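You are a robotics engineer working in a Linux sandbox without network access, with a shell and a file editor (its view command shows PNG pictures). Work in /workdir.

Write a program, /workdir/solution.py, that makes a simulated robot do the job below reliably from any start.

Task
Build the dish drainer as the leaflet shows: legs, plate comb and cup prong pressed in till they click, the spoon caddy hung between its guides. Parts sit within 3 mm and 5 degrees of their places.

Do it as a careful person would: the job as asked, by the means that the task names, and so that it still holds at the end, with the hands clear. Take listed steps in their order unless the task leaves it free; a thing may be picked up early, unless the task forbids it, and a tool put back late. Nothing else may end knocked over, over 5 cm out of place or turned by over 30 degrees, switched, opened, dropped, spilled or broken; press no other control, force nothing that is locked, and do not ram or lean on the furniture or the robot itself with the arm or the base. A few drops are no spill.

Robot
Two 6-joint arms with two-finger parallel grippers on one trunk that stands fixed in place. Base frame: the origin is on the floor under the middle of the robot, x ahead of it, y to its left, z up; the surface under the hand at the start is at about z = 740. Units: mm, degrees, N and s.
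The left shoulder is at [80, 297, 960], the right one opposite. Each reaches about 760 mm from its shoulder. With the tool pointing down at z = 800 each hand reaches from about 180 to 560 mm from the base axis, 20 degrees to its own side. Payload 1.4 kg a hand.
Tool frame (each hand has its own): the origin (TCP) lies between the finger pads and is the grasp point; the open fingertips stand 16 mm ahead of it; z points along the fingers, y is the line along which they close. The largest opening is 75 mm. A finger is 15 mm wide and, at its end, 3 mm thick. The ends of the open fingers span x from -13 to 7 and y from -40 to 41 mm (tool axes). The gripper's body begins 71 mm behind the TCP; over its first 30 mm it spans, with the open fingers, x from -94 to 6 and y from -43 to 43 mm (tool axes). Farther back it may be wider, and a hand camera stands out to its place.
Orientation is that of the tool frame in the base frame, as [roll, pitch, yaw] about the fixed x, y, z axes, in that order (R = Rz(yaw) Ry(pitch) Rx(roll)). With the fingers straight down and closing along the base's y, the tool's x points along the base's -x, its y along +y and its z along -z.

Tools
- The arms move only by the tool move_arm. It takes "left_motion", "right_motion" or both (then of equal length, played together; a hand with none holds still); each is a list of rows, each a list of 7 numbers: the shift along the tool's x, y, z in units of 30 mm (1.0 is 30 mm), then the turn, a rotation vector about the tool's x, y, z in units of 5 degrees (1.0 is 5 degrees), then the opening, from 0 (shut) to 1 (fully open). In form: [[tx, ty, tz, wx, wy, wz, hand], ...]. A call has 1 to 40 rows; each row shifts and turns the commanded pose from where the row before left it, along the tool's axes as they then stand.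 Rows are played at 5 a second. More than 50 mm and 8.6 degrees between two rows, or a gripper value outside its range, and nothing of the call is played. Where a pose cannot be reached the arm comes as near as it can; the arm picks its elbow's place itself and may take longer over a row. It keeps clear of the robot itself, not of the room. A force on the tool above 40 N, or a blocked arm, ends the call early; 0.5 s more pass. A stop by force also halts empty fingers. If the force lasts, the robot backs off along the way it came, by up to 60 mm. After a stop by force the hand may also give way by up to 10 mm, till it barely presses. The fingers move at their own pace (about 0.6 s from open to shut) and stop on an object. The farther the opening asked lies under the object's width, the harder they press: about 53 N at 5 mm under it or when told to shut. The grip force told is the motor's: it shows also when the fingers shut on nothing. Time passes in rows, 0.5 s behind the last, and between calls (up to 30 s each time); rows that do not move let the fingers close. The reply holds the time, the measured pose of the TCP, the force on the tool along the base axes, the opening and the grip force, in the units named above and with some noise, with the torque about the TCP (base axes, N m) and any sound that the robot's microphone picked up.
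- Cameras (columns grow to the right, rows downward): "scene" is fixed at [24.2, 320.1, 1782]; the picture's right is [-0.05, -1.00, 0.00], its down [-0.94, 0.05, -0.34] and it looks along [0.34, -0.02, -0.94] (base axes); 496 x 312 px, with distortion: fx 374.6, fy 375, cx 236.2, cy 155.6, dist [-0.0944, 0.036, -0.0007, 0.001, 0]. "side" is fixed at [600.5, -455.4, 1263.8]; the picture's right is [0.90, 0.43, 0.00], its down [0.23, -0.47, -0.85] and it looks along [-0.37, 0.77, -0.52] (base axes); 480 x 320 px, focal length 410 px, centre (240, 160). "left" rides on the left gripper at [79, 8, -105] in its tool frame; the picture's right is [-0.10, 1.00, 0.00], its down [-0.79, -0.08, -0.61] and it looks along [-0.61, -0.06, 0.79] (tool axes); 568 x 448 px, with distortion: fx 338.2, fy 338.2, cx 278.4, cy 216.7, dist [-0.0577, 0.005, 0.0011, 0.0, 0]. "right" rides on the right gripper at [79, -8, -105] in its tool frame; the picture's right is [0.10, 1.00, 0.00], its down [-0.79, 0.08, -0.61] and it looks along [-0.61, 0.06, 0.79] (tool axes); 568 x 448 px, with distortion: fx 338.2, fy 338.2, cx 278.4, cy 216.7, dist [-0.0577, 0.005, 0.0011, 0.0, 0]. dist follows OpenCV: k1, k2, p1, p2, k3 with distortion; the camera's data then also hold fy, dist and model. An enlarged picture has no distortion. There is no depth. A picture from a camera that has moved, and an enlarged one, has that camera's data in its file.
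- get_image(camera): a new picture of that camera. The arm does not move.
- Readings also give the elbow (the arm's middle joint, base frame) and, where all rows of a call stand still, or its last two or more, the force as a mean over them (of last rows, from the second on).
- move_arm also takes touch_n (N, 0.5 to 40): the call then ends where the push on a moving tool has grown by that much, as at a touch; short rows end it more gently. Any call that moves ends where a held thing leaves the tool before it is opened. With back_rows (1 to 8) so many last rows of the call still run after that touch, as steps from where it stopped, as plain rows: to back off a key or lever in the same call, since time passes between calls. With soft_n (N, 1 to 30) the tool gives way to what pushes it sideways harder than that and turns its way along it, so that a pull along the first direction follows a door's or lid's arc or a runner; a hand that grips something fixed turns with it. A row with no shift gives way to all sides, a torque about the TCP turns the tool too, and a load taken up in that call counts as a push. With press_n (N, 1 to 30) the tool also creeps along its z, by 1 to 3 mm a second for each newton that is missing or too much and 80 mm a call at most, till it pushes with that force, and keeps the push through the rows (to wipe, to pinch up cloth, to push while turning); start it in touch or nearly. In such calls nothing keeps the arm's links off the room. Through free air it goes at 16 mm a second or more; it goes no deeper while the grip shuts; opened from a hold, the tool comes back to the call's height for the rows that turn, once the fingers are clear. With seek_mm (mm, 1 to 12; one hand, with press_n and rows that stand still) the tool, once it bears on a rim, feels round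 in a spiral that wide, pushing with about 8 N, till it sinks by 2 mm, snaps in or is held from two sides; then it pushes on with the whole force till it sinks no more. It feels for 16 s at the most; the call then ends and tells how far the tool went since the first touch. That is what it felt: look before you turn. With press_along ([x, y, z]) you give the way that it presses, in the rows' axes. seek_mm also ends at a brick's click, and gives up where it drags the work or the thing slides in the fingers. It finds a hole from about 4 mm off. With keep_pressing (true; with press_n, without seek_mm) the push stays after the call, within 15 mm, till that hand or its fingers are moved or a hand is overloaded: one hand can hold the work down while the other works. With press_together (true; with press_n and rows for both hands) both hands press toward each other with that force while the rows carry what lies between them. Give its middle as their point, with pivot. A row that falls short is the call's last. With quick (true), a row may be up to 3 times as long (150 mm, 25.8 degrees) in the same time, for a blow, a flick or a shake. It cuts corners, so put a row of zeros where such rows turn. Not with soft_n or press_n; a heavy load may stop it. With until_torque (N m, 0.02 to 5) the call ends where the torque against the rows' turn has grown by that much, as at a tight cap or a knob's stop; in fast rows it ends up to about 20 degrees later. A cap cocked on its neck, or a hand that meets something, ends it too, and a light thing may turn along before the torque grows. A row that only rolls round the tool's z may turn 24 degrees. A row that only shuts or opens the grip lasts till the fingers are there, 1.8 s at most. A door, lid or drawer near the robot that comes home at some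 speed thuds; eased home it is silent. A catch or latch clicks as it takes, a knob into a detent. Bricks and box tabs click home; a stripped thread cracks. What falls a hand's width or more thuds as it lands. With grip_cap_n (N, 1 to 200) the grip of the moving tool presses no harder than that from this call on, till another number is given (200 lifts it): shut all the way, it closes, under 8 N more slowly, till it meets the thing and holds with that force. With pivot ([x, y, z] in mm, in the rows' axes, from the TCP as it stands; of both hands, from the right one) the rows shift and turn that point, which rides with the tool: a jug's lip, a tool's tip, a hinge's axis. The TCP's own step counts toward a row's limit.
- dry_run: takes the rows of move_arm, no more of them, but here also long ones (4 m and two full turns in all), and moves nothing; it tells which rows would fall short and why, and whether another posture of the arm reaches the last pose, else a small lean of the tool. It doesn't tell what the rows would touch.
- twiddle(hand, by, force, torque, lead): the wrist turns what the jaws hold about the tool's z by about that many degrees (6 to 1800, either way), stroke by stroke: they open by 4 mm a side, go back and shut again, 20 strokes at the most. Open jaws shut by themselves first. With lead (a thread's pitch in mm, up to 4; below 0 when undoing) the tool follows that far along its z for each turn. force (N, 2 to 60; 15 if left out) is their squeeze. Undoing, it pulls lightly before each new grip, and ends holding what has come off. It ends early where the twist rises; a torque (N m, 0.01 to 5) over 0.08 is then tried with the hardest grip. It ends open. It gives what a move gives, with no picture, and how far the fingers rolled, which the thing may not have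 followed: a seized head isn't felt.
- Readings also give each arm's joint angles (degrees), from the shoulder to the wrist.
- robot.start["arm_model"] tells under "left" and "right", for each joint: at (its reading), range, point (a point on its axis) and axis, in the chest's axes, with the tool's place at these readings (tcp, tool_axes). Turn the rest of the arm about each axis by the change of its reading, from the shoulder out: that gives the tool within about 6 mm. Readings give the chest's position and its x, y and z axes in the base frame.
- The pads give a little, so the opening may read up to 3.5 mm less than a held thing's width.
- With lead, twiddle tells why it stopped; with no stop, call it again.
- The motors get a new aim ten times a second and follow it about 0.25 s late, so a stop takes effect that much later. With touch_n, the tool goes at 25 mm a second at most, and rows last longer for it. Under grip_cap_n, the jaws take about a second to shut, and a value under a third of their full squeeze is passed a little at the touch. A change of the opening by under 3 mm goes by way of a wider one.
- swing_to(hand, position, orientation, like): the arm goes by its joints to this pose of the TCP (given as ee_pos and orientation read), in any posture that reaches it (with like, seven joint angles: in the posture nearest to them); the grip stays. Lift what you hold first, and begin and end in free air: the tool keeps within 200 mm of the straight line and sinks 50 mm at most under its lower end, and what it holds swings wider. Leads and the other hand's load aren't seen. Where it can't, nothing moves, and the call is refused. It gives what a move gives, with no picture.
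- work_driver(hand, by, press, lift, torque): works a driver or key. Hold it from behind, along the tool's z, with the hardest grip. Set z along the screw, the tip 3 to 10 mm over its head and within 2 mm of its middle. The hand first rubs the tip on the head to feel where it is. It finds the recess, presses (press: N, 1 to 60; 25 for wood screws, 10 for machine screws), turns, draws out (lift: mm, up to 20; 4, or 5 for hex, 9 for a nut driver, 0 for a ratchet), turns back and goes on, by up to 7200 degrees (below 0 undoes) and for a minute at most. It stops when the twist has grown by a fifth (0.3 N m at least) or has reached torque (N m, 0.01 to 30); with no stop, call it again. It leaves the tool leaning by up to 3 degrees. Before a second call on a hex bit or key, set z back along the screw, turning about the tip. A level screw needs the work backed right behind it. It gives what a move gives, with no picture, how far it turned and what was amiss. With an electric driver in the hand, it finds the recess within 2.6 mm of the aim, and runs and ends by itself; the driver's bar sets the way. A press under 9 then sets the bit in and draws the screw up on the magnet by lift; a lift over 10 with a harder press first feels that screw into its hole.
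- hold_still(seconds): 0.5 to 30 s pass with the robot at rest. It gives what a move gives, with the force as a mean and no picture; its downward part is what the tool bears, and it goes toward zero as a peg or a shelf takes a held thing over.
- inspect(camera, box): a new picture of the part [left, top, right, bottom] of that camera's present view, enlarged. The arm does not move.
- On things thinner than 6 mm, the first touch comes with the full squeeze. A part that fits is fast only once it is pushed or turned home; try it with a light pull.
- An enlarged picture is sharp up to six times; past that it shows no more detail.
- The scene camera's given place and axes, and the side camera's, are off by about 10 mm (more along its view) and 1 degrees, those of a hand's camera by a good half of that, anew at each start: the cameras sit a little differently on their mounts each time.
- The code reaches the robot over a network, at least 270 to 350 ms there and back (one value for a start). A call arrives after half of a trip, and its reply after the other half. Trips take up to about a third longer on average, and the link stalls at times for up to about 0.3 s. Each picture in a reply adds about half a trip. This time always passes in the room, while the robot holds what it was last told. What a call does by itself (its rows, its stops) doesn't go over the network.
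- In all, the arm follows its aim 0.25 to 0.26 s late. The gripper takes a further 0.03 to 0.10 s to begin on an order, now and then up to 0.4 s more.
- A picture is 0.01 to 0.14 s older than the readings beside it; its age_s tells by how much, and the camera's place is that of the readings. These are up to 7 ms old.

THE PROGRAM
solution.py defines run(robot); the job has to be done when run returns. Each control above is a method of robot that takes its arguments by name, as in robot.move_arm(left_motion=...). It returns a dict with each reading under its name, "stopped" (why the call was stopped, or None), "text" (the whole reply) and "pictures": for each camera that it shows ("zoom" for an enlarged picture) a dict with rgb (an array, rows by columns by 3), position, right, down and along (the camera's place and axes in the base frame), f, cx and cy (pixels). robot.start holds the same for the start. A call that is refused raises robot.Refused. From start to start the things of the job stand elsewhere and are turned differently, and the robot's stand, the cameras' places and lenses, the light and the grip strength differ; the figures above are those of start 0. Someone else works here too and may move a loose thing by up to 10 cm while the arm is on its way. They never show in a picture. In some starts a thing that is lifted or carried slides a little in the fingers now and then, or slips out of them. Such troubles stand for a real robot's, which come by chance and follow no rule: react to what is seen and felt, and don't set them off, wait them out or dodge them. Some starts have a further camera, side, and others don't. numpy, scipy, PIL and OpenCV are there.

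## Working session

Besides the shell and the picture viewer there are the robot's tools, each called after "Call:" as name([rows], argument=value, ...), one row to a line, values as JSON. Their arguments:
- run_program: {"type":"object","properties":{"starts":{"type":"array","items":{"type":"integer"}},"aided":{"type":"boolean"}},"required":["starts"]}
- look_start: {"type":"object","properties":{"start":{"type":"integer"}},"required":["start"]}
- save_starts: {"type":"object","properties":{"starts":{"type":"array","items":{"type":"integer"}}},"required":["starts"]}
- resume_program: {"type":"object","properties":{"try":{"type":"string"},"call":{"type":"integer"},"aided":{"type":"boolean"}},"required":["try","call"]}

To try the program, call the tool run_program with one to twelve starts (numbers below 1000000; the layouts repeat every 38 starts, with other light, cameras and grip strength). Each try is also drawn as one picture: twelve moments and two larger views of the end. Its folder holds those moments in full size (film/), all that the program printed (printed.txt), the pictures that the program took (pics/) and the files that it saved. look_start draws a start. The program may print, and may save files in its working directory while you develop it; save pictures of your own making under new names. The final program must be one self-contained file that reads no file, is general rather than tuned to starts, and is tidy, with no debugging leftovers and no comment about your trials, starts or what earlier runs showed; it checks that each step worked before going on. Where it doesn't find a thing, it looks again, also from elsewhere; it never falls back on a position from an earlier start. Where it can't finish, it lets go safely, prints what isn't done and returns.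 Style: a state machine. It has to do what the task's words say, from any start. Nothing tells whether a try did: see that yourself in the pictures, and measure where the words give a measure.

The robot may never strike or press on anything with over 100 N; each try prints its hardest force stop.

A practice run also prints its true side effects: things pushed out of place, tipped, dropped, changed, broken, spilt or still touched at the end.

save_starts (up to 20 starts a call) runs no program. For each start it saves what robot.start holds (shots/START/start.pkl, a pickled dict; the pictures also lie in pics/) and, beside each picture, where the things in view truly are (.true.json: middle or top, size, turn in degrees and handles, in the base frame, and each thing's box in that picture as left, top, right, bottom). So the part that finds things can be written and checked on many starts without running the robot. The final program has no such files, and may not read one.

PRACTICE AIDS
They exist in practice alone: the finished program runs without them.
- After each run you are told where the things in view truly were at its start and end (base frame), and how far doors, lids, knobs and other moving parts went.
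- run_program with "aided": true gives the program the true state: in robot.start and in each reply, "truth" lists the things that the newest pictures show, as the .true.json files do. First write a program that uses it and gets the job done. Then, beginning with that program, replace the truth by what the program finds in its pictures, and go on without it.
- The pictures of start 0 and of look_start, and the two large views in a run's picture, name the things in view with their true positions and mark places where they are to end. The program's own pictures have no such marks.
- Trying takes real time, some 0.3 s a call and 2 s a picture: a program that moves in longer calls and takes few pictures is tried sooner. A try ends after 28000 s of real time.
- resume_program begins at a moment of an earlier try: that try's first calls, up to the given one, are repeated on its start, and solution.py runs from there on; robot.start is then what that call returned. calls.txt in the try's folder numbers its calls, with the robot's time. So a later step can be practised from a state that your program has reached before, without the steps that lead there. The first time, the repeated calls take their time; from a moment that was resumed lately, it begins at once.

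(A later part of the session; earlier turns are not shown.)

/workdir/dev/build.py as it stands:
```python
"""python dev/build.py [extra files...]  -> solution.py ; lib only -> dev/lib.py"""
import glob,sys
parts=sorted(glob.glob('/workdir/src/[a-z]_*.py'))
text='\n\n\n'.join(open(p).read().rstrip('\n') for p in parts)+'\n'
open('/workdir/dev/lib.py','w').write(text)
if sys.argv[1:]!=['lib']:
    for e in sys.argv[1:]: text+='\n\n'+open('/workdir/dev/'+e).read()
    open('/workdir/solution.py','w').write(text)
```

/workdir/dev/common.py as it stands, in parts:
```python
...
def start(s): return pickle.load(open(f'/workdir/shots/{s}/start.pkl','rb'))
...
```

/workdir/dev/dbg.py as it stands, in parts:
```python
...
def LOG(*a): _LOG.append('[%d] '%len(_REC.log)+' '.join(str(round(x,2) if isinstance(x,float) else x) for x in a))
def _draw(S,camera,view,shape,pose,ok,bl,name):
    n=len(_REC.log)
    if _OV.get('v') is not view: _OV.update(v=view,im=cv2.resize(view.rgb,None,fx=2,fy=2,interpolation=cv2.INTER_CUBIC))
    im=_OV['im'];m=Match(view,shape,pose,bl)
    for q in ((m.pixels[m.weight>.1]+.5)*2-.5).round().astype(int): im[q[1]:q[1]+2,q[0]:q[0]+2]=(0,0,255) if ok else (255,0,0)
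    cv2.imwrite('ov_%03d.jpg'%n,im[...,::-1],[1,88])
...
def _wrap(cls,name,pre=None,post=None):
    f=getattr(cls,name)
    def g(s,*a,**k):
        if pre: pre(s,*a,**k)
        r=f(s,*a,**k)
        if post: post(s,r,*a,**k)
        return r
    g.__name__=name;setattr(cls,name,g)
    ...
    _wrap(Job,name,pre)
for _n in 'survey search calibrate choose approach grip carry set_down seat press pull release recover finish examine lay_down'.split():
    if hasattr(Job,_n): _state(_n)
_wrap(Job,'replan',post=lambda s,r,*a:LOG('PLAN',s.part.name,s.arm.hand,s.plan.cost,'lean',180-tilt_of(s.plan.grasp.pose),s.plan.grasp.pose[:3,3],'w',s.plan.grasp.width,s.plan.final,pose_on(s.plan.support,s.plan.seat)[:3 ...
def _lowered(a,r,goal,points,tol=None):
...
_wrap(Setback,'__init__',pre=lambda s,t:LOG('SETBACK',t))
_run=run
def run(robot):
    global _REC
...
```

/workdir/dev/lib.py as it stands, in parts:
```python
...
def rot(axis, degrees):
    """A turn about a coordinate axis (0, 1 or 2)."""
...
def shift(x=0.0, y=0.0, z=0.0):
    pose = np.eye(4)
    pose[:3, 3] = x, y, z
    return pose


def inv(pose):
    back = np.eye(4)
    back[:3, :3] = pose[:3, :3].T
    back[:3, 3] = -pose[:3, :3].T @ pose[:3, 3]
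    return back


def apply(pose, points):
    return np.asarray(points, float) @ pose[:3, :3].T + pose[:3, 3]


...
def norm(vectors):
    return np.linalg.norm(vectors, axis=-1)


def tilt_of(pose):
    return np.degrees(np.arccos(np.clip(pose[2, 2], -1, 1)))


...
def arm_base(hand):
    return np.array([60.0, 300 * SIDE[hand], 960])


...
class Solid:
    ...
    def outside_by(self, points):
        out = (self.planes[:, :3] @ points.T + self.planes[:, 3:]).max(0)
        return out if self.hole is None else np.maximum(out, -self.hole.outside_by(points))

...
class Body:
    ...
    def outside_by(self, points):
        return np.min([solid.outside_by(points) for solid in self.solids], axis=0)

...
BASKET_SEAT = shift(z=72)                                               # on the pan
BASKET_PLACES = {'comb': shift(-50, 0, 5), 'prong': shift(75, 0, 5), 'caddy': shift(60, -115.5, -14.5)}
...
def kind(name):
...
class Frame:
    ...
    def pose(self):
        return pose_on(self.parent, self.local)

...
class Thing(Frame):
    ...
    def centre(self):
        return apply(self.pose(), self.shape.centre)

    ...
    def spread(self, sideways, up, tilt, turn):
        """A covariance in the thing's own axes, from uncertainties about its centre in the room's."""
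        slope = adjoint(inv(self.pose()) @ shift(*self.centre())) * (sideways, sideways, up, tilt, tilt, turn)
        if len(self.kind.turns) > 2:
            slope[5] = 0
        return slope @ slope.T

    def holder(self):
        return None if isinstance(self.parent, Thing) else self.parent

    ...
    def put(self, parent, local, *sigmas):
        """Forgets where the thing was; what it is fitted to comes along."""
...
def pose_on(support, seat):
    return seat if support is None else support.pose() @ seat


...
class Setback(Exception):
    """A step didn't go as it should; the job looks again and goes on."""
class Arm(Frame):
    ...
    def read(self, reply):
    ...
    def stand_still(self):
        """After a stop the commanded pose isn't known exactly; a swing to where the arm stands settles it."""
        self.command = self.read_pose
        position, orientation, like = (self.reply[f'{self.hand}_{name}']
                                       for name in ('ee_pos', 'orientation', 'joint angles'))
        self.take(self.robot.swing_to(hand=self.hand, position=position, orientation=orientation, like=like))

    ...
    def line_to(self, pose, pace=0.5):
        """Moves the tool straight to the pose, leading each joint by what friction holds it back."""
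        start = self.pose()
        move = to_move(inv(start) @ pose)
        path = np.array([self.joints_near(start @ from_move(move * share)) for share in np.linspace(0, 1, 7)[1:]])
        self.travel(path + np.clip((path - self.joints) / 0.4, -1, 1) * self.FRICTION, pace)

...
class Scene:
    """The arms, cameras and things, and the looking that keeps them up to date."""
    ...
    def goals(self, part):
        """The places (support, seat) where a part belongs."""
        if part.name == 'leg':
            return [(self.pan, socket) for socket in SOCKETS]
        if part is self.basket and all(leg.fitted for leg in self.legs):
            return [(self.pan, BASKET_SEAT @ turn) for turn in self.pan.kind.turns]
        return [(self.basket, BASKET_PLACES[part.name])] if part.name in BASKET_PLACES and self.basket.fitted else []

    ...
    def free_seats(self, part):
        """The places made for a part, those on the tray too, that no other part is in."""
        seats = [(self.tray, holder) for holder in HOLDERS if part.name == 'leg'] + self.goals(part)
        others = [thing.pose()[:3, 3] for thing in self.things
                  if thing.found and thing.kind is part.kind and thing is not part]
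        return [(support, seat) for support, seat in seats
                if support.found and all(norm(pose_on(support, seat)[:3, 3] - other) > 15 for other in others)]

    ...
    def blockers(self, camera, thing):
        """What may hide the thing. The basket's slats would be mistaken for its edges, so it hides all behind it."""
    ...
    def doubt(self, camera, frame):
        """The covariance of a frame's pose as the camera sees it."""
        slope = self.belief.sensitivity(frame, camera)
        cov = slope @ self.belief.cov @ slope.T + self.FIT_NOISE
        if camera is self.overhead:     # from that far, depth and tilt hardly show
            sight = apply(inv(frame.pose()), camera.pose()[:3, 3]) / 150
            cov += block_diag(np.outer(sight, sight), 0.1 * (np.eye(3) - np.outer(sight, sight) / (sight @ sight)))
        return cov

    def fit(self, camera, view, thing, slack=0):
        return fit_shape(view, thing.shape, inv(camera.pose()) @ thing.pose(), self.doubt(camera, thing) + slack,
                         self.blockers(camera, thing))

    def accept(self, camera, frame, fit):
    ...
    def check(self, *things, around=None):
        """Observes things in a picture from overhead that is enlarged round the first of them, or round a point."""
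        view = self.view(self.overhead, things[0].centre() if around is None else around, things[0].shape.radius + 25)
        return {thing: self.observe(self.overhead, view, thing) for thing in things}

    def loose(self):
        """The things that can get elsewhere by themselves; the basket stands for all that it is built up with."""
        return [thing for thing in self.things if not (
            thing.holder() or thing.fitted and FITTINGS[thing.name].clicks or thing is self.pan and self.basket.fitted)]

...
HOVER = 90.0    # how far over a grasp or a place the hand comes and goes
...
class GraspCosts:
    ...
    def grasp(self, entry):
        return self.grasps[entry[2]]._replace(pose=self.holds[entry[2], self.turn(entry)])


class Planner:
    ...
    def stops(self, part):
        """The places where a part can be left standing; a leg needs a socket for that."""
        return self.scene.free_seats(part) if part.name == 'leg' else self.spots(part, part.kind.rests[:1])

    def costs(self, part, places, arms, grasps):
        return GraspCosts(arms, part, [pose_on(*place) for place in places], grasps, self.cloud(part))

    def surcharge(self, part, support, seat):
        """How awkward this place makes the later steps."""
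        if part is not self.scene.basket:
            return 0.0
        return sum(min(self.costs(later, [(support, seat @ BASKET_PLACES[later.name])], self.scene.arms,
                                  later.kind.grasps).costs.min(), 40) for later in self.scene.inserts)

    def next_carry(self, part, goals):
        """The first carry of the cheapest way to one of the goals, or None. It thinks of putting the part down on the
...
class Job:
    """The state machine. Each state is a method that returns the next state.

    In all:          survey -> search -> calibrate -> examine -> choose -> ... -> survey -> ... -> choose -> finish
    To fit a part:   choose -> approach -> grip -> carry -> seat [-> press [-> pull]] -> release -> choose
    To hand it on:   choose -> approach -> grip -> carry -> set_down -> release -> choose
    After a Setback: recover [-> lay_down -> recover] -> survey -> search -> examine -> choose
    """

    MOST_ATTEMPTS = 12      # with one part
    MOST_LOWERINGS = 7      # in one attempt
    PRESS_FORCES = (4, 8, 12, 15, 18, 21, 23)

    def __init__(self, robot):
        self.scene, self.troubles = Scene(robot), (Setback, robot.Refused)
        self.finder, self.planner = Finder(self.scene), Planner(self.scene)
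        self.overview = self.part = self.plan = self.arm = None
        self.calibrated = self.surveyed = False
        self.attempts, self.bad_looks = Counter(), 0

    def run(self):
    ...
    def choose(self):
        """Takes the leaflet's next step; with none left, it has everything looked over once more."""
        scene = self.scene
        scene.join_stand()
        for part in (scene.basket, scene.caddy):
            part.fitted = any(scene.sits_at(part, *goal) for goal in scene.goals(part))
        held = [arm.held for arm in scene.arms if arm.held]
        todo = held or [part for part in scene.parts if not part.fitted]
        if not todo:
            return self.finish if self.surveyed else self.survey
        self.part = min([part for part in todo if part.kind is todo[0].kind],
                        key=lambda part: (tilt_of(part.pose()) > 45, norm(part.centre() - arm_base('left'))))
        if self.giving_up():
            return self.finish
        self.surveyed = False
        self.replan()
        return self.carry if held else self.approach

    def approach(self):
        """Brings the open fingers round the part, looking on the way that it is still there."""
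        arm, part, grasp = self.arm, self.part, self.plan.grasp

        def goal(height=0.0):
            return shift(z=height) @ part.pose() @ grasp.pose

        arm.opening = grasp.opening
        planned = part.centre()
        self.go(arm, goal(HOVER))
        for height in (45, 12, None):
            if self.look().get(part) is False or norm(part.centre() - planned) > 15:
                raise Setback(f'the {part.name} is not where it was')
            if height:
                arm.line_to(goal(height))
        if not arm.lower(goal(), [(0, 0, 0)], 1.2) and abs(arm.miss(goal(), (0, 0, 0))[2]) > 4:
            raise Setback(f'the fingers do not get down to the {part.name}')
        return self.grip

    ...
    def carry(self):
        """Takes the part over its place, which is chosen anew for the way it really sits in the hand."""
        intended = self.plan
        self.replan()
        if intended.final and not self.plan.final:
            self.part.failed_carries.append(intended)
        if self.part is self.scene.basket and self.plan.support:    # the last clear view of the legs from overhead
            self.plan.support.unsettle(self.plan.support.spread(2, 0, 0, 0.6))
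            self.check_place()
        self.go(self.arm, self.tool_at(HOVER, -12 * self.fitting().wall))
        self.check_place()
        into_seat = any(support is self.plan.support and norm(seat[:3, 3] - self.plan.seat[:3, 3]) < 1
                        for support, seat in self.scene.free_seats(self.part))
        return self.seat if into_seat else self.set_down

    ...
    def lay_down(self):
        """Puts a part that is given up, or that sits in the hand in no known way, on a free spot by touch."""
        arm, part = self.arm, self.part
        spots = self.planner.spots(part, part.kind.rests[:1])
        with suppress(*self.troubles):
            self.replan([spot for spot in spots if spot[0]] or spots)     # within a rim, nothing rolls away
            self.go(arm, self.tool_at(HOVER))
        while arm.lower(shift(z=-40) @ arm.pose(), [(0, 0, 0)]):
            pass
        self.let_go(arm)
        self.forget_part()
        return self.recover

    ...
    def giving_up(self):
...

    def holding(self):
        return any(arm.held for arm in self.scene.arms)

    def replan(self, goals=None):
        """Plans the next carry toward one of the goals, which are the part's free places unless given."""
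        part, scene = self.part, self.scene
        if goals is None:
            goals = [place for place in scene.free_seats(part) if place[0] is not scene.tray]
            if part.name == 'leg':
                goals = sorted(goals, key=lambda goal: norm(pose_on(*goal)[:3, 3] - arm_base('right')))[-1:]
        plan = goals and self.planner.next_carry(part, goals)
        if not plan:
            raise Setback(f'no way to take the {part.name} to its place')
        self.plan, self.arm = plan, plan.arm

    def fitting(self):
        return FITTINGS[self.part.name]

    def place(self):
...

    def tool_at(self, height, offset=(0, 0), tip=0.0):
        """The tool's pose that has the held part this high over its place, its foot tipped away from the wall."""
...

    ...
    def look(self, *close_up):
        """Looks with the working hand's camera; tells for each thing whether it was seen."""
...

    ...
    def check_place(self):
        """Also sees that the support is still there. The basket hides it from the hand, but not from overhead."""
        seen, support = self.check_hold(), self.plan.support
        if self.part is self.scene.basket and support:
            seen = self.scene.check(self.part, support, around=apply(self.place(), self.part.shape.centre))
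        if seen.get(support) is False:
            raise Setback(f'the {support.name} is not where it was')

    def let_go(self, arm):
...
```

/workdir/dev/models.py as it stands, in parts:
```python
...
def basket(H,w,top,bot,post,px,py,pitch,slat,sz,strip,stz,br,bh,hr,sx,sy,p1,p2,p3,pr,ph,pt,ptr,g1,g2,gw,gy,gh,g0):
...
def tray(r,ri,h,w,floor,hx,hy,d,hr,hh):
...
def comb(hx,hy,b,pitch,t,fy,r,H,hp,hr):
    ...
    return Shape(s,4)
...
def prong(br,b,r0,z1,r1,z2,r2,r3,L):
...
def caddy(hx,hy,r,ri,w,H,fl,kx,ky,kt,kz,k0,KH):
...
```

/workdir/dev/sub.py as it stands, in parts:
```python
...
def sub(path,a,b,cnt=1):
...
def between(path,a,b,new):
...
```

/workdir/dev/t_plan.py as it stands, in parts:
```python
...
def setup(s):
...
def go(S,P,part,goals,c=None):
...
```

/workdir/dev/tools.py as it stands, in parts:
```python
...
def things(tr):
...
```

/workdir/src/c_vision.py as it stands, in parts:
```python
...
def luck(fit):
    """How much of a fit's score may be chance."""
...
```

```bash
cd /workdir/runs/029_start200/pics; python -c "
import cv2,numpy as np
cv2.imwrite('/tmp/m.png',np.hstack([cv2.resize(cv2.imread(f'{n}_left.png'),None,fx=.75,fy=.75) for n in (632,635,638)]))"
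```

```text
(no output)
```

View /tmp/m.png

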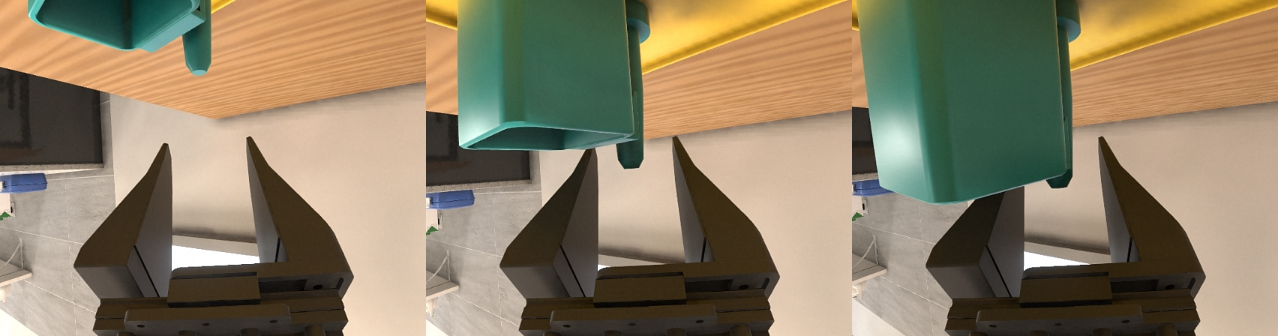

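```bash
cd /workdir/dev; pkill xargs; pkill -f cv.py; python build.py lib; (timeout 560 python t_move.py 0 60 comb,prong,caddy > /tmp/mv1.txt 2>&1 &); timeout 560 python t_move.py 100 160 basket,pan > /tmp/mv2.txt 2>&1; cat /tmp/mv1.txt /tmp/mv2.txt
```

```text
0 comb by leg 8 [] 1s
1 prong by caddy 16 [] 0s
2 prong by comb 10 [] 2s
3 comb by leg 18 [] 1s
4 prong by caddy 11 [] 1s
5 caddy by leg 15 [] 1s
6 caddy by prong 7 [] 0s
7 caddy by leg 6 [] 1s
8 comb by leg 7 [] 1s
9 caddy by comb 14 [] 2s
10 caddy by leg 6 [] 3s
11 prong by comb 6 [] 2s
12 caddy by comb 8 [] 2s
13 caddy by leg 17 [] 2s
14 prong by caddy 15 [] 2s
15 caddy by prong 13 [] 5s
16 prong by caddy 12 [] 0s
17 prong by caddy 15 [] 1s
18 caddy by leg 11 [] 4s
19 prong by comb 10 [] 0s
20 comb by leg 7 [] 1s
21 caddy by leg 5 [] 1s
22 prong by comb 3 [] 2s
23 comb by prong 13 [] 1s
24 prong by caddy 13 [] 2s
25 comb by prong 13 [] 4s
26 caddy by leg 18 [] 0s
27 caddy by prong 9 [] 3s
28 caddy by leg 12 [] 1s
29 caddy by leg 18 [] 0s
30 prong by caddy 6 [] 3s
31 caddy by prong 9 [] 3s
32 prong by comb 13 [] 1s
33 caddy by prong 7 [] 1s
34 comb by prong 12 [] 0s
35 comb by prong 8 [] 3s
36 comb by prong 15 [] 6s
37 comb by prong 13 [] 4s
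38 prong by comb 10 [] 0s
39 comb by prong 3 [] 0s
40 comb by leg 6 [] 2s
41 prong by comb 3 [] 2s
42 caddy by prong 15 [] 1s
43 prong by comb 3 [] 1s
44 caddy by leg 11 [] 1s
45 comb by prong 3 [] 1s
46 prong by comb 20 [] 2s
47 comb by leg 16 [] 3s
48 caddy by prong 12 [] 2s
49 comb by prong 9 [] 2s
50 caddy by comb 18 [] 2s
51 comb by prong 4 [] 1s
52 prong by comb 18 [] 2s
100 basket by pan 4 [] 2s
101 basket by pan 19 [] 3s
102 basket by pan 15 [] 0s
103 basket by pan 7 [] 2s
104 pan by tray 16 [] 1s
105 pan by tray 5 [] 0s
107 pan by tray 17 [] 0s
108 pan by tray 16 [] 2s
109 pan by tray 8 [] 1s
110 pan by basket 17 [] 0s
111 pan by tray 5 [] 0s
112 pan by tray 17 [] 1s
113 basket by pan 16 [] 3s
114 pan by tray 8 [] 0s
115 pan by tray 4 [] 1s
116 pan by tray 11 [] 2s
117 pan by tray 3 ['com r32/4@tray r18/40@tray r6/40'] 2s
118 pan by tray 3 [] 1s
119 basket by pan 8 [] 1s
120 basket by pan 16 [] 0s
121 pan by tray 5 [] 1s
122 pan by basket 6 [] 1s
123 pan by tray 4 [] 2s
124 pan by tray 5 [] 1s
125 basket by pan 12 [] 3s
126 pan by tray 16 [] 2s
127 pan by tray 6 [] 0s
128 pan by tray 18 [] 1s
129 basket by pan 16 [] 5s
130 pan by tray 3 [] 0s
131 pan by tray 2 ['leg NONE!!'] 7s
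132 pan by tray 18 [] 0s
133 pan by tray 19 [] 0s
134 basket by pan 10 [] 0s
135 pan by tray 7 [] 1s
136 basket by pan 20 [] 2s
137 pan by tray 16 [] 1s
138 basket by pan 19 [] 2s
139 basket by pan 3 [] 3s
140 pan by basket 9 [] 0s
141 basket by pan 7 [] 3s
142 pan by tray 13 [] 1s
143 pan by tray 14 [] 1s
145 pan by tray 9 [] 0s
146 pan by tray 20 [] 1s
147 pan by tray 17 [] 2s
148 basket by pan 13 [] 0s
149 pan by tray 17 [] 0s
150 basket by pan 3 [] 7s
151 pan by tray 11 [] 1s
152 pan by tray 3 [] 0s
153 pan by tray 10 [] 1s
154 pan by tray 18 [] 2s
155 pan by tray 9 ['com r32/4@tray r18/40@tray r6/40'] 2s
156 pan by tray 6 [] 1s
157 pan by tray 15 [] 2s
158 basket by pan 7 [] 0s
159 pan by basket 5 [] 1s
```

```bash
cd /workdir/dev; cat > t200.py <<'EOF'
from t_plan import *
S,P=setup(200%38)
for l,g in zip(S.legs,S.goals(S.legs[0])): l.put(*g,1,1,1,1);l.fitted=True
S.basket.put(S.pan,BASKET_SEAT@rot(2,180),1,1,1,1);S.basket.fitted=True
S.comb.put(*S.goals(S.comb)[0],1,1,1,1);S.comb.fitted=True
print(S.caddy.centre(),S.prong.centre())
S.caddy.put(None,shift(65,7)@S.caddy.pose(),1,1,1,1)
t=time.time();print(go(S,P,S.prong,S.goals(S.prong)),time.time()-t)
EOF
python t200.py; python build.py dbg.py
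```

```text
[506.1 -74.  781.5] [621.  -63.  787.5]
pro NONE!! 14.183202743530273
```

Call:
run_program(starts=[200,201,208], aided=true)

```text
start 200: the program ran to its end; ended at 802 s after 707 calls; force stops 0; side effects: none; picture: runs/030_start200/film.png
truly, at the start (base frame, mm): drainer drip pan middle [529.0, 318.0, 751.0], turned -173.0 degrees; drainer basket middle [517.0, 689.0, 772.0], turned -2.0 degrees; spoon caddy middle [506.0, -74.0, 782.0], turned -82.0 degrees; drainer leg middle [451.0, 70.0, 784.0], turned 98.0 degrees; drainer leg middle [459.0, 10.0, 784.0], turned 98.0 degrees; drainer leg middle [511.0, 78.0, 784.0], turned 98.0 degrees; drainer leg middle [519.0, 18.0, 784.0], turned 98.0 degrees; plate comb middle [616.0, 64.0, 771.0], turned -55.0 degrees; cup prong middle [621.0, -63.0, 787.0], turned 98.0 degrees; yellow parts tray middle [541.0, 1.0, 750.0], turned -82.0 degrees
truly, at the end (base frame, mm): drainer drip pan middle [530.0, 320.0, 751.0], turned -173.0 degrees; drainer basket middle [530.0, 320.0, 844.0], turned 7.0 degrees; spoon caddy middle [602.0, 217.0, 835.0], turned 7.0 degrees; drainer leg middle [636.0, 402.0, 787.0], turned 127.0 degrees; drainer leg middle [652.0, 263.0, 787.0], turned 126.0 degrees; drainer leg middle [408.0, 376.0, 787.0], turned 142.0 degrees; drainer leg middle [424.0, 237.0, 787.0], turned 126.0 degrees; plate comb middle [480.0, 314.0, 844.0], turned 7.0 degrees; cup prong middle [605.0, 329.0, 860.0], turned 73.0 degrees
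The dish drainer is built.
 leg:l(1)*12 leg:l(1)*8 leg:l(1)*12 leg:l(1)*12 bas:l(1) com:l(0)*4 pro:l(6)*12 cad:l(14)(0) | wall 1302 cpu 78

start 201: the program ran to its end; ended at 894 s after 753 calls; force stops 0; side effects: none; picture: runs/030_start201/film.png
truly, at the start (base frame, mm): drainer drip pan middle [462.0, 125.0, 751.0], turned 11.0 degrees; drainer basket middle [431.0, 432.0, 772.0], turned -147.0 degrees; spoon caddy middle [398.0, -232.0, 782.0], turned -94.0 degrees; drainer leg middle [375.0, -80.0, 784.0], turned 86.0 degrees; drainer leg middle [370.0, -139.0, 784.0], turned 86.0 degrees; drainer leg middle [434.0, -84.0, 784.0], turned 86.0 degrees; drainer leg middle [430.0, -144.0, 784.0], turned 86.0 degrees; plate comb middle [522.0, -125.0, 771.0], turned -94.0 degrees; cup prong middle [513.0, -245.0, 787.0], turned 86.0 degrees; yellow parts tray middle [449.0, -165.0, 750.0], turned -94.0 degrees
truly, at the end (base frame, mm): drainer drip pan middle [466.0, 124.0, 751.0], turned 11.0 degrees; drainer basket middle [467.0, 124.0, 844.0], turned -169.0 degrees; spoon caddy middle [387.0, 222.0, 835.0], turned -169.0 degrees; drainer leg middle [566.0, 215.0, 787.0], turned 130.0 degrees; drainer leg middle [340.0, 171.0, 787.0], turned 86.0 degrees; drainer leg middle [592.0, 78.0, 787.0], turned 116.0 degrees; drainer leg middle [366.0, 34.0, 787.0], turned 115.0 degrees; plate comb middle [516.0, 134.0, 844.0], turned -169.0 degrees; cup prong middle [393.0, 110.0, 860.0], turned 141.0 degrees
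The dish drainer is built.
 leg:l(1)*12 leg:l(1)*12 leg:l(1)*12 leg:r(2)*12 bas:l(0) com:l(0)*4 pro:r(6)*12 cad:r_ cad:l(15)(0) | wall 1442 cpu 91

start 208: the program ran to its end; ended at 1092 s after 947 calls; force stops 0; side effects: none; picture: runs/030_start208/film.png
truly, at the start (base frame, mm): drainer drip pan middle [533.0, 177.0, 751.0], turned 171.0 degrees; drainer basket middle [557.0, 577.0, 772.0], turned 104.0 degrees; spoon caddy middle [522.0, -274.0, 782.0], turned 15.0 degrees; drainer leg middle [478.0, -113.0, 784.0], turned 94.0 degrees; drainer leg middle [482.0, -173.0, 784.0], turned 94.0 degrees; drainer leg middle [538.0, -109.0, 784.0], turned 94.0 degrees; drainer leg middle [542.0, -169.0, 784.0], turned 94.0 degrees; plate comb middle [630.0, -138.0, 771.0], turned -86.0 degrees; cup prong middle [623.0, -248.0, 787.0], turned -141.0 degrees; yellow parts tray middle [563.0, -187.0, 750.0], turned -86.0 degrees
truly, at the end (base frame, mm): drainer drip pan middle [543.0, 175.0, 751.0], turned 170.0 degrees; drainer basket middle [543.0, 175.0, 844.0], turned -10.0 degrees; spoon caddy middle [584.0, 55.0, 835.0], turned -10.0 degrees; drainer leg middle [668.0, 223.0, 787.0], turned 125.0 degrees; drainer leg middle [442.0, 264.0, 787.0], turned 140.0 degrees; drainer leg middle [644.0, 85.0, 787.0], turned 109.0 degrees; drainer leg middle [417.0, 126.0, 787.0], turned 125.0 degrees; plate comb middle [494.0, 184.0, 844.0], turned -10.0 degrees; cup prong middle [617.0, 162.0, 860.0], turned -60.0 degrees
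The dish drainer is built.
 leg:l(1)*12 leg:l(2)*12 leg:l(2)*12 leg:r(3)*12 bas:l(2) com:r_ com:l(-0)*4 pro:r_ pro:l(7)(5)*12 cad:r_ cad:l(14)(1) | wall 1722 cpu 98
```

```bash
cd /workdir/dev; cat sub.py; cat > e_.py <<'EOF'
from sub import *
sub('j_job',"""    To hand it on:   choose -> approach -> grip -> carry -> set_down -> release -> choose
""","""    To hand it on:   choose -> approach -> grip -> carry -> set_down -> release -> choose
    To clear a way:  choose -> make_room -> approach -> grip -> carry -> set_down -> release -> choose
""")
sub('j_job',"""        self.calibrated = self.surveyed = False
""","""        self.calibrated = self.surveyed = False
        self.aside = False      # whether the part is only to be put out of the way
""")
sub('j_job',"""        todo = held or [part for part in scene.parts if not part.fitted]
        if not todo:
            return self.finish if self.surveyed else self.survey
        self.part = min([part for part in todo if part.kind is todo[0].kind],
                        key=lambda part: (tilt_of(part.pose()) > 45, norm(part.centre() - arm_base('left'))))
        if self.giving_up():
            return self.finish
        self.surveyed = False
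        self.replan()
        return self.carry if held else self.approach
""","""        todo = [part for part in scene.parts if not part.fitted]
        if not self.surveyed and (not todo or any(map(scene.looks_gone, scene.loose()))):
            return self.survey
        if not todo:
            return self.finish
        due = [part for part in todo if part.kind is todo[0].kind]
        self.part = min(held or due, key=lambda one: (tilt_of(one.pose()) > 45, norm(one.centre() - arm_base('left'))))
        self.surveyed, self.aside = False, self.part not in due
        if self.giving_up():
            return self.finish
        if not self.replan():
            return self.make_room
        return self.carry if held else self.approach

    def make_room(self):
        \"\"\"With no way to take the part to its place, frees the hand, or else turns to the part that is in the way.\"\"\"
        if self.holding():
            self.aside = True
            return self.carry if self.replan() else self.lay_down
        wanted = self.part
        self.part = self.planner.obstacle(wanted, self.destinations()) or wanted
        self.aside = self.part.kind is not wanted.kind
        if self.part is wanted or not self.replan():
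            raise Setback(f'no way to take the {wanted.name} to its place')
        return self.approach
""")
sub('j_job',"""        for height in (45, 12, None):
            if self.look().get(part) is False or norm(part.centre() - planned) > 15:
                raise Setback(f'the {part.name} is not where it was')
            if height:
                arm.line_to(goal(height))
""","""        self.check_neighbours(check_part())
        for height in (45, 12):
            arm.line_to(goal(height))
            check_part()
""")
sub('j_job',"""        arm, part, grasp = self.arm, self.part, self.plan.grasp

        def goal(height=0.0):
            return shift(z=height) @ part.pose() @ grasp.pose

        arm.opening = grasp.opening
        planned = part.centre()
""","""        arm, part, grasp, planned = self.arm, self.part, self.plan.grasp, self.part.centre()

        def goal(height=0.0):
            return shift(z=height) @ part.pose() @ grasp.pose

        def check_part():
            seen = self.look()
            if seen.get(part) is False or norm(part.centre() - planned) > 15:
                raise Setback(f'the {part.name} is not where it was')
            return seen

        arm.opening = grasp.opening
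""")
sub('j_job',"""        intended = self.plan
        self.replan()
""","""        intended = self.plan
        if not self.replan():
            raise Setback(f'no way to take the {self.part.name} on as it is held')
""")
sub('j_job',"""        self.go(self.arm, self.tool_at(HOVER, -12 * self.fitting().wall))
        self.check_place()
""","""        self.go(self.arm, self.tool_at(HOVER, -12 * self.fitting().wall))
        self.check_neighbours(self.check_place())
""")
sub('j_job',"""            self.replan([spot for spot in spots if spot[0]] or spots)     # within a rim, nothing rolls away
            self.go(arm, self.tool_at(HOVER))
""","""            if self.replan([spot for spot in spots if spot[0]] or spots):     # within a rim, nothing rolls away
                self.go(arm, self.tool_at(HOVER))
""")
between('j_job',"    def replan(self, goals=None):","    def fitting(self):",'''    def destinations(self):
        """The places that the part may go to. The legs go in from the side that only the left hand reaches."""
        if self.aside:
            return self.planner.stops(self.part)
        goals = [place for place in self.scene.free_seats(self.part) if place[0] is not self.scene.tray]
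        goals.sort(key=lambda goal: norm(pose_on(*goal)[:3, 3] - arm_base('right')))
        return goals[-1:] if self.part.name == 'leg' else goals

    def replan(self, goals=None):
        """Plans the next carry toward one of the goals, which are the destinations unless given. False if none."""
        goals = self.destinations() if goals is None else goals
        plan = goals and self.planner.next_carry(self.part, goals)
        if plan:
            self.plan, self.arm = plan._replace(final=plan.final and not self.aside), plan.arm
        return bool(plan)

''')
sub('j_job',"""            seen = self.scene.check(self.part, support, around=apply(self.place(), self.part.shape.centre))
        if seen.get(support) is False:
            raise Setback(f'the {support.name} is not where it was')
""","""            seen |= self.scene.check(self.part, support, around=apply(self.place(), self.part.shape.centre))
        if seen.get(support) is False:
            raise Setback(f'the {support.name} is not where it was')
        return seen

    def check_neighbours(self, seen):
        \"\"\"Sees that nothing near the hand has been moved, maybe into its way. What the hand didn't see is looked at
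        from overhead. A doubt that surveys keep dispelling doesn't hold up the job.\"\"\"
        for thing in self.scene.loose() if self.attempts[self.part] < self.MOST_ATTEMPTS / 2 else ():
            near = norm(thing.centre() - self.arm.pose()[:3, 3]) < thing.shape.radius + 220
            if near and not seen.get(thing) and (seen.get(thing) is False or self.scene.looks_gone(thing)):
                raise Setback(f'the {thing.name} is not where it was')
""")
sub('g_scene',"""    def loose(self):
""","""    def looks_gone(self, thing):
        \"\"\"Whether what shows from overhead, past the arms, tells that the thing has left its place.\"\"\"
        if not thing.found:
            return False
        view = self.view(self.overhead, thing.centre(), thing.shape.radius + 25)
        fit = self.fit(self.overhead, view, thing, thing.spread(2, 0, 0, 1))
        return fit is not None and fit.score < min(self.SEEN - luck(fit), self.GONE)

    def loose(self):
""")
sub('g_scene',"""        if camera is self.overhead:     # from that far, depth and tilt hardly show
            sight = apply(inv(frame.pose()), camera.pose()[:3, 3]) / 150
            cov += block_diag(np.outer(sight, sight), 0.1 * (np.eye(3) - np.outer(sight, sight) / (sight @ sight)))
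""","""        sight = apply(inv(frame.pose()), camera.pose()[:3, 3])
        if camera is self.overhead:     # from that far, depth and tilt hardly show
            along = np.outer(sight, sight)
            cov += block_diag(along / 150 ** 2, 0.1 * (np.eye(3) - along / np.trace(along)))
        elif frame is self.caddy and frame.parent is camera.parent:     # from that near, its round rim misleads
            along = np.outer(sight - (0, 0, 60), sight - (0, 0, 60))
            cov[:3, :3] += 2.5 ** 2 * along / np.trace(along)
""")
sub('i_plan',"""        \"\"\"How awkward this place makes the later steps.\"\"\"
        if part is not self.scene.basket:
            return 0.0
        return sum(min(self.costs(later, [(support, seat @ BASKET_PLACES[later.name])], self.scene.arms,
                                  later.kind.grasps).costs.min(), 40) for later in self.scene.inserts)
""","""        \"\"\"How awkward this place makes the later steps: by the way the basket faces, or by crowding other things.\"\"\"
        scene = self.scene
        if part is scene.basket and support is scene.pan:
            return sum(min(self.costs(later, [(support, seat @ BASKET_PLACES[later.name])], scene.arms,
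                                      later.kind.grasps).costs.min(), 40) for later in scene.inserts)
        corners = apply(pose_on(support, seat), part.shape.bounds.corners)
        gaps = [thing.shape.bounds.outside_by(apply(inv(thing.pose()), corners)).min()
                for thing in scene.things if thing.found and thing not in (part, scene.tray)]
        return ((70 - min(gaps + [70])) / 12) ** 2

    def obstacle(self, part, goals):
        \"\"\"The loose part without which there would be a way to one of the goals, or None.\"\"\"
        ends = np.array([part.centre()] + [pose_on(*goal)[:3, 3] for goal in goals])
        others = [other for other in self.scene.parts if goals and other is not part and not other.fitted]
        for other in sorted(others, key=lambda other: norm(ends - other.centre()).min() - other.shape.radius)[:3]:
            other.found = False
            way, other.found = self.next_carry(part, goals), True
            if way:
                return other
        return None
""")
EOF
python e_.py; sed -i "s/examine lay_down'/examine lay_down make_room'/" dbg.py; python - <<'EOF'
s=open('dbg.py').read()
s=s.replace("post=lambda s,r,*a:LOG('PLAN'","post=lambda s,r,*a:LOG('NOPLAN') if not r else LOG('PLAN'")
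s=s.replace("_run=run\n","""_lg=Scene.looks_gone
def _looks_gone(S,th):
    fits=[];f0=S.fit
    S.fit=lambda *a:(fits.append((f0(*a),a[1])),fits[0][0])[1]
    try: r=_lg(S,th)
    finally: del S.fit
    f=fits and fits[0][0]
    LOG('   GONE?',th.name,r,f and '%.2f/%d'%(f.score,f.amount))
    if r: _SUM.append('?'+th.name[:3]);_draw(S,S.overhead,fits[0][1],th.shape,f.pose,False,S.blockers(S.overhead,th),th.name)
    return r
Scene.looks_gone=_looks_gone
_run=run
""")
open('dbg.py','w').write(s)
EOF
python build.py dbg.py; awk 'length>120' ../src/*.py; cat drop.py; grep -n "def luck" -A4 ../src/c_vision.py; sed -n 60,125p ../runs/029_start200/calls.txt | tr '\n' ';'
```

```text
def P(p): return p if p.startswith('/') else '/workdir/src/'+p+('' if p.endswith('.py') else '.py')
def sub(path,a,b,cnt=1):
    path=P(path);s=open(path).read(); assert a in s,(path,a); assert cnt!=1 or s.count(a)==1,(path,a,s.count(a)); open(path,'w').write(s.replace(a,b))
def between(path,a,b,new):
    path=P(path);s=open(path).read();i=s.index(a);j=s.index(b,i) if b else len(s);open(path,'w').write(s[:i]+new+s[j:])
# ---- test harness: lets parts go at random moments of lifting or carrying
_DROPS={}
_play=Arm.play
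def _dplay(a,path):
    J=_J[0] if _J else None;st=next((l.split()[2] for l in _LOG[::-1] if ' STATE ' in l),'')
    if not _DROPS:
        rng=np.random.default_rng(int(abs(a.robot.start['left_ee_pos'][0]*10+a.robot.start['left_ee_pos'][1]*1000)))
        for n in ('leg','basket','comb','prong','caddy'): _DROPS[n]=(rng.choice(['grip','grip','carry']),rng.uniform(.15,1)) if rng.random()<DROP_P.get(n,0) else None
    d=a.held and _DROPS.get(a.held.name)
    if d and d[0]==st and len(path)>3:
        _DROPS[a.held.name]=None;k=max(1,min(int(d[1]*len(path)),len(path)-1));_play(a,path[:k])
        LOG('DROP',a.held.name,a.held.centre());_SUM.append('{drop %s z%.0f}'%(st,a.held.pose()[2,3]-740))
        a.robot._r.move_arm(**{a.hand+'_motion':[[0]*6+[min((a.width+7)/75,1)]]*4})
        path=list(path[k:])+[path[-1]]*3
    _play(a,path)
Arm.play=_dplay
DROP_P=dict(leg=.5,basket=.3,comb=.5,prong=.5,caddy=.5)
149:def luck(fit):
150-    """How much of a fit's score may be chance."""
151-    return 4 / (fit.amount + 10)
152-
153-
60 139.3 s get_image;61 140.3 s dry_run;62 142.4 s move_arm;63 142.8 s get_image;64 144.0 s dry_run;65 145.7 s move_arm;66 146.1 s get_image;67 147.2 s dry_run;68 148.3 s move_arm;69 148.7 s dry_run;70 149.8 s move_arm;71 150.2 s dry_run;72 151.2 s move_arm;73 151.6 s dry_run;74 152.8 s move_arm;75 153.3 s dry_run;76 154.4 s move_arm;77 154.8 s dry_run;78 157.3 s move_arm;79 157.6 s dry_run;80 160.3 s move_arm;81 160.8 s get_image;82 162.1 s dry_run;83 166.9 s move_arm;84 167.3 s get_image;85 168.1 s dry_run;86 170.2 s move_arm;87 170.5 s get_image;88 171.2 s dry_run;89 172.7 s move_arm;90 173.1 s get_image;91 173.9 s dry_run;92 175.1 s move_arm;93 175.5 s dry_run;94 176.6 s move_arm;95 177.1 s dry_run;96 178.2 s move_arm;97 178.7 s dry_run;98 179.8 s move_arm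;99 180.2 s dry_run;100 181.3 s move_arm;101 181.7 s dry_run;102 182.8 s move_arm;103 183.2 s dry_run;104 184.5 s move_arm;105 185.0 s dry_run;106 186.1 s move_arm;107 186.6 s dry_run;108 187.8 s move_arm;109 188.1 s inspect;110 189.1 s dry_run;111 190.2 s move_arm;112 190.5 s dry_run;113 191.7 s move_arm;114 192.1 s dry_run;115 193.1 s move_arm;116 193.5 s dry_run;117 194.6 s move_arm;118 195.0 s dry_run;119 196.2 s move_arm;120 196.6 s dry_run;121 197.7 s move_arm;122 198.1 s dry_run;123 199.2 s move_arm;124 199.6 s dry_run;125 200.7 s move_arm;
```

```bash
cd /workdir; sed -n 1,94p src/f_arm.py
```

```text
# ----------------------------------------------------------------------------------------------------------- arms

class Setback(Exception):
    """A step didn't go as it should; the job looks again and goes on."""


class Arm(Frame):
    """One arm. As a frame it is the true tool, which differs from the readings by a shift of the base and, in each
    joint, an offset, sag under weight, backlash and a rest that changes with the posture."""

    STIFFNESS = np.array([1.2, 1.15, 1.4, 0.19, 0.19, 0.19])    # N m a degree
    FRICTION = np.array([0.2, 0.65, 0.5, 0.2, 0.27, 0.33])      # degrees that a moving joint trails its command
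    TRIM = np.array([0.05, -0.15, -0.1, 0, 0, 0])               # and that a joint at rest does
    WOBBLE = np.array([0.1, 0.07, 0.07, 0.15, 0.15, 0.15])

    def __init__(self, belief, robot, hand):
        super().__init__(belief, None, None, np.r_[12, 12, 12, 1, 1, 1, 3.5, 3, 3, 0, 0.04, 0.06, 0.3, 0.3, 0,
                                                   0.07, 0.03, 0.03, 0.07, 0.07, 0.07, self.WOBBLE])
        self.robot, self.hand = robot, hand
        self.errors = np.r_[np.zeros(9), 0, 0.05, 0.1, 0.6, 0.5, 0, -0.14, np.zeros(11)]
        self.held, self.sounds, self.camera, self.touchdown = None, '', None, None
        self.command = self.pose_in(robot.start)
        self.read(robot.start)
        self.opening = self.width

    def pose_in(self, reply):
        pose = shift(*reply[self.hand + '_ee_pos'])
        pose[:3, :3] = Rotation.from_euler('xyz', reply[self.hand + '_orientation'], degrees=True).as_matrix()
        return pose

    def read(self, reply):
        self.reply = reply
        self.read_pose = self.pose_in(reply)
        self.joints = solve_joints(self.hand, self.read_pose)
        if np.isnan(self.joints).any():
            angles, mirror = reply[self.hand + '_joint angles'], -SIDE[self.hand]
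            self.joints = np.array([mirror * angles[0], angles[1], angles[3], angles[4],
                                    mirror * (90 - angles[5]), mirror * angles[6]])
        self.lag = np.nan_to_num(solve_joints(self.hand, self.command) - self.joints)
        self.width = reply[self.hand + '_grip_width']
        self.force = np.array(reply.get(self.hand + '_mean force') or reply[self.hand + '_contact_force'])
        self.causes = self.error_causes(self.joints, self.lag)
        self.correct(0)

    def error_causes(self, joints, lag=0):
        rubbing = np.clip(lag, -self.FRICTION, self.FRICTION)
        load = weight_torques(self.hand, joints) - self.STIFFNESS * (lag - rubbing)
        return np.array([np.ones(6), load, rubbing / self.FRICTION, np.ones(6)])

    def joint_errors(self, causes):
        return (causes * self.errors[3:].reshape(4, 6)).sum(0)

    def correct(self, errors):
        self.errors = self.errors + errors
        self.links = shift(*self.errors[:3]) @ link_frames(self.hand, self.joints + self.joint_errors(self.causes))
        self.local = self.links[-1]

    def twists(self):
        joints = np.transpose([adjoint(link)[:, 3 + axis] for link, axis in zip(self.links, JOINT_AXES)])
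        return np.hstack([np.eye(6, 3)] + [joints * cause for cause in self.causes])

    def bodies(self, camera):
        """The pieces of the arm, with their poses, that can get into a camera's view."""
        links = [] if camera is self.camera else [(body, self.links[link]) for link, body in LINK_BODIES.items()]
        return [(gripper_body(round(self.width), camera is not self.camera), self.pose())] + links

    def joints_for(self, poses):
        """The readings at which the true tool has this pose; for an array of poses, nearly so."""
        true = solve_joints(self.hand, shift(*-self.errors[:3]) @ poses)
        near = true - self.joint_errors(self.error_causes(np.array([0, 70, 70, 20, 0, 0])))
        return near if true.ndim > 1 else true - self.joint_errors(self.error_causes(near))

    def joints_near(self, pose):
        """The same for one pose, which is drawn in where the arm would be too straight."""
        inward = (arm_base(self.hand) - pose[:3, 3]) * (1, 1, 0)
        for way in range(0, 80, 2):
            joints = self.joints_for(shift(*way * inward / norm(inward)) @ pose)
            if joints[2] > LEAST_ELBOW:
                return joints
        raise Setback(f'the {self.hand} arm is too short')

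    def take(self, reply):
        before = self.joints
        self.read(reply)
        kept = 0.98 * np.exp(-norm(self.joints - before) / 40)
        slot = slice(self.slot.stop - 6, self.slot.stop)
        fresh = np.diag((1 - kept ** 2) * self.WOBBLE ** 2)
        self.belief.restate(slot, kept * np.eye(len(self.belief.cov))[slot], fresh)
        self.correct(np.r_[np.zeros(21), (kept - 1) * self.errors[-6:]])
        self.sounds += str(reply.get('heard') or '')

    def play(self, path):
        """Commands these joint angles, a row for each, or more where the step is too long for one."""
        rows, poses = [], [self.command]
```

```bash
cd /workdir/dev; cat > res.py <<'EOF'
# ---- harness for resumed tries: settles the commands first
_wrap(Job,'run',pre=lambda s:[a.stand_still() for a in s.scene.arms])
EOF
cat > mv.py <<'EOF'
# ---- harness: a thing's believed place is shifted while the arm is on its way, as if the thing had been moved
_go=Job.go;_MV={}
def _mgo(s,arm,pose):
    _go(s,arm,pose)
    st=next((l.split()[2] for l in _LOG[::-1] if ' STATE ' in l),'')
    rng=_MV.setdefault('r',np.random.default_rng(int(abs(s.scene.robot.start['left_ee_pos'][1]*1000))))
    if st in('approach','carry') and _MV.setdefault('n',0)<3 and rng.random()<.2:
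        c=[t for t in s.scene.inserts+[s.scene.basket] if not t.fitted and t is not s.part]
        if c:
            t=c[rng.integers(len(c))];a=rng.uniform(0,6.3);r=rng.uniform(20,45);t.local=t.local@shift(r*np.cos(a),r*np.sin(a));_MV['n']+=1
            LOG('MOVED',t.name,r);_SUM.append('{%s %s d%.0f}'%(st[:3],t.name[:3],norm(t.centre()-arm.pose()[:3,3])-t.shape.radius))
Job.go=_mgo
EOF
python build.py dbg.py res.py
```

```text
(no output)
```

Call:
resume_program(try="029_start200", call=60, aided=true)

```text
start 200: the program ran to its end; ended at 981 s after 778 calls; force stops 0; side effects: none; picture: runs/031_start200/film.png
truly, at the start (base frame, mm): drainer drip pan middle [529.0, 318.0, 751.0], turned -173.0 degrees; drainer basket middle [517.0, 689.0, 772.0], turned -2.0 degrees; spoon caddy middle [506.0, -74.0, 782.0], turned -82.0 degrees; drainer leg middle [451.0, 70.0, 784.0], turned 98.0 degrees; drainer leg middle [459.0, 10.0, 784.0], turned 98.0 degrees; drainer leg middle [511.0, 78.0, 784.0], turned 98.0 degrees; drainer leg middle [519.0, 18.0, 784.0], turned 98.0 degrees; plate comb middle [616.0, 64.0, 771.0], turned -55.0 degrees; cup prong middle [621.0, -63.0, 787.0], turned 98.0 degrees; yellow parts tray middle [541.0, 1.0, 750.0], turned -82.0 degrees
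truly, at the end (base frame, mm): drainer drip pan middle [529.0, 318.0, 751.0], turned -173.0 degrees; drainer basket middle [529.0, 319.0, 844.0], turned 7.0 degrees; spoon caddy middle [602.0, 216.0, 835.0], turned 7.0 degrees; drainer leg middle [635.0, 401.0, 787.0], turned 127.0 degrees; drainer leg middle [651.0, 262.0, 787.0], turned 127.0 degrees; drainer leg middle [407.0, 375.0, 787.0], turned 142.0 degrees; drainer leg middle [423.0, 236.0, 787.0], turned 126.0 degrees; plate comb middle [479.0, 313.0, 844.0], turned 7.0 degrees; cup prong middle [604.0, 328.0, 860.0], turned 89.0 degrees
The dish drainer is built.
 leg:l(2)*8 leg:l(1)*12 leg:l(1)*12?com leg:l(1)*12 bas:l(1) com:l(0)*4 pro:l(5)*12 cad:l(15)(0) | wall 1374 cpu 70
```

```bash
cd /workdir/runs/031_start200; grep -E 'FIND|PLAN|STATE (survey|make)|True [0-9.]+/' log.txt | cut -c1-150; grep 'GONE' log.txt | awk '{printf "%s:%s ",substr($3,1,3),$5}'
```

```text
[4] STATE survey None t=144
[7] FIND scene tray True [538.2   0.5 750. ] 0.01
[9] FIND scene leaflet True [795.  337.6 872.5] 0.01
[10] FIND scene basket True [521.1 690.8 772. ] 0.01
[11] FIND scene pan True [532.5 318.7 751. ] 0.0
[13] FIND scene comb True [620.3  65.8 771.5] 0.01
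[13] FIND scene caddy True [509.1 -72.8 781.5] 0.01
[13] FIND scene prong True [624.2 -62.1 787.5] 0.01
[13] FIND scene leg True [522.6  20.6 784.3] 0.16
[13] FIND scene leg True [514.8  81.3 784.3] 0.04
[14] FIND scene leg True [455.6  73.4 784.4] 0.2
[14] FIND scene leg True [463.8  14.  784.4] 0.11
[42] PLAN leg left 1.06 lean 30.0 [ 0.  0. 46.] w 19 True [641.7 401.6 747.7]
[58] PLAN leg left 0.13 lean 30.12 [-0.4 -0.6 46.3] w 18 True [641.6 402.  747.6]
[96] PLAN leg left 1.42 lean 30.0 [ 0.  0. 46.] w 19 True [656.7 263.5 747.5]
[112] PLAN leg left 0.23 lean 30.54 [-0.2 -0.  46.1] w 18 True [656.9 263.7 747.5]
[150] PLAN leg left 0.12 lean 18.0 [ 0.  0. 46.] w 19 True [413.7 378.  748.3]
[166] PLAN leg left 0.08 lean 18.19 [-0.3 -0.4 41.1] w 18 True [413.6 377.3 748.3]
[204]    GONE? comb True 0.05/267
[204] STATE survey leg t=522
[211] FIND scene comb True [590.5  62.1 771.5] 0.01
[212] PLAN leg left 0.36 lean 18.0 [ 0.  0. 46.] w 19 True [426.9 237.3 747.9]
[229] PLAN leg left 0.03 lean 17.56 [-0.3 -0.3 43.5] w 18 True [426.6 237.5 747.9]
[266] PLAN basket left 1.89 lean 25.0 [  0.  -88.2  49. ] w 3.5 True [533.3 320.3 811.7]
[283] PLAN basket left 0.78 lean 24.75 [  1.2 -88.1  47. ] w 4 True [533.6 320.2 811.7]
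[326] PLAN comb left 1.56 lean 30.0 [ 0.  0. 36.] w 40 True [483.9 314.5 816.8]
[341] PLAN comb left 0.07 lean 29.94 [-2.4 -0.  37. ] w 39 True [483.8 314.5 816.8]
[374] PLAN prong left 10.31 lean 50.0 [ 0.  0. 38.] w 19 True [608.4 327.9 816.6]
[389] PLAN prong left 3.56 lean 49.69 [-0.3  0.4 39. ] w 17 True [608.4 328.  816.6]
[422] PLAN caddy left 3.61 lean 30.0 [ -5.  -23.5  67. ] w 2.5 True [606.4 211.4 797.2]
[436] PLAN caddy left 1.57 lean 29.34 [ -5.9 -23.9  65.6] w 2 True [606.3 211.4 797.2]
[475] STATE survey caddy t=969
lea:0.58/192 lea:0.64/168 bas:0.71/1261 tra:0.66/417 lea:0.64/168 bas:0.71/1261 pan:0.84/293 com:0.74/305 cad:0.74/164 pro:0.74/73 leg:0.66/37 leg:0.69/38 leg:0.69/49 lea:0.57/192 pan:0.76/486 lea:0.62/173 com:0.74/306 leg:0.71/39 tra:0.67/424 lea:0.61/175 bas:0.70/1261 pan:0.74/332 com:0.74/306 cad:0.69/166 pro:0.74/73 leg:0.68/39 leg:0.71/40 lea:0.57/192 lea:0.58/192 tra:0.67/430 lea:0.58/192 bas:0.70/1263 pan:0.76/366 com:0.05/267 lea:0.58/192 pan:0.73/461 lea:0.58/192 tra:0.65/435 lea:0.58/192 bas:0.71/1262 pan:0.69/387 com:0.73/327 cad:0.75/164 pro:0.74/55 lea:0.58/192 lea:0.65/158 pan:None tra:0.65/390 lea:0.62/173 bas:0.70/703 com:0.73/324 cad:0.75/164 pro:0.74/54 lea:0.59/181 bas:0.73/1200 lea:0.60/181 tra:0.63/437 lea:0.59/181 bas:0.71/696 cad:0.75/164 pro:0.75/73 lea:0.59/181 cad:0.80/40 lea:0.64/161 tra:0.64/433 lea:0.65/161 bas:0.75/859 cad:0.76/164 lea:0.63/160 
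```

```bash
cd /workdir/dev; cat > blk.py <<'EOF'
# ---- harness: in one layout the robot itself sets the caddy before the prong; elsewhere a blocker is pretended
_B={};_choose=Job.choose;_dest=Job.destinations;_nc=Planner.next_carry
def choose(s):
    S=s.scene
    if not _B:
        rng=np.random.default_rng(int(abs(S.robot.start['left_ee_pos'][1]*1000)));_B['on']=1
        if norm(S.prong.centre()[:2]-(621,-63))<25 and norm(S.caddy.centre()[:2]-(506,-74))<25:
            _B['spot']=[(S.tray,inv(S.tray.pose())@shift(64,7)@S.caddy.pose())];s.part,s.aside=S.caddy,True
            assert s.replan();return s.approach
        w=rng.choice(['leg','leg','comb','prong']);_B['pair']=(w,getattr(S,rng.choice(['basket','comb','prong','caddy'][dict(leg=0,comb=2,prong=3)[w]:])));_B['held']=rng.random()<.5
        _SUM.append('{%s by %s held=%d}'%(w,_B['pair'][1].name,_B['held']))
    _B.pop('spot',0)
    if 'pair' in _B and s.attempts[_B['pair'][1]]: del _B['pair']
    return _choose(s)
def next_carry(P,part,goals):
    if 'pair' in _B and part.name==_B['pair'][0] and _B['pair'][1].found and not _J[0].aside:
        if part.holder(): _B['held']=0
        if not _B['held']: return None
    return _nc(P,part,goals)
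_ob=Planner.obstacle
def obstacle(P,part,goals):
    r=_ob(P,part,goals);LOG('OBSTACLE',r and r.name);return r or 'pair' in _B and _B['pair'][1]
Job.choose=choose;Planner.next_carry=next_carry;Planner.obstacle=obstacle;Job.destinations=lambda s:_B.get('spot') or _dest(s)
EOF
python build.py dbg.py blk.py mv.py
```

```text
(no output)
```

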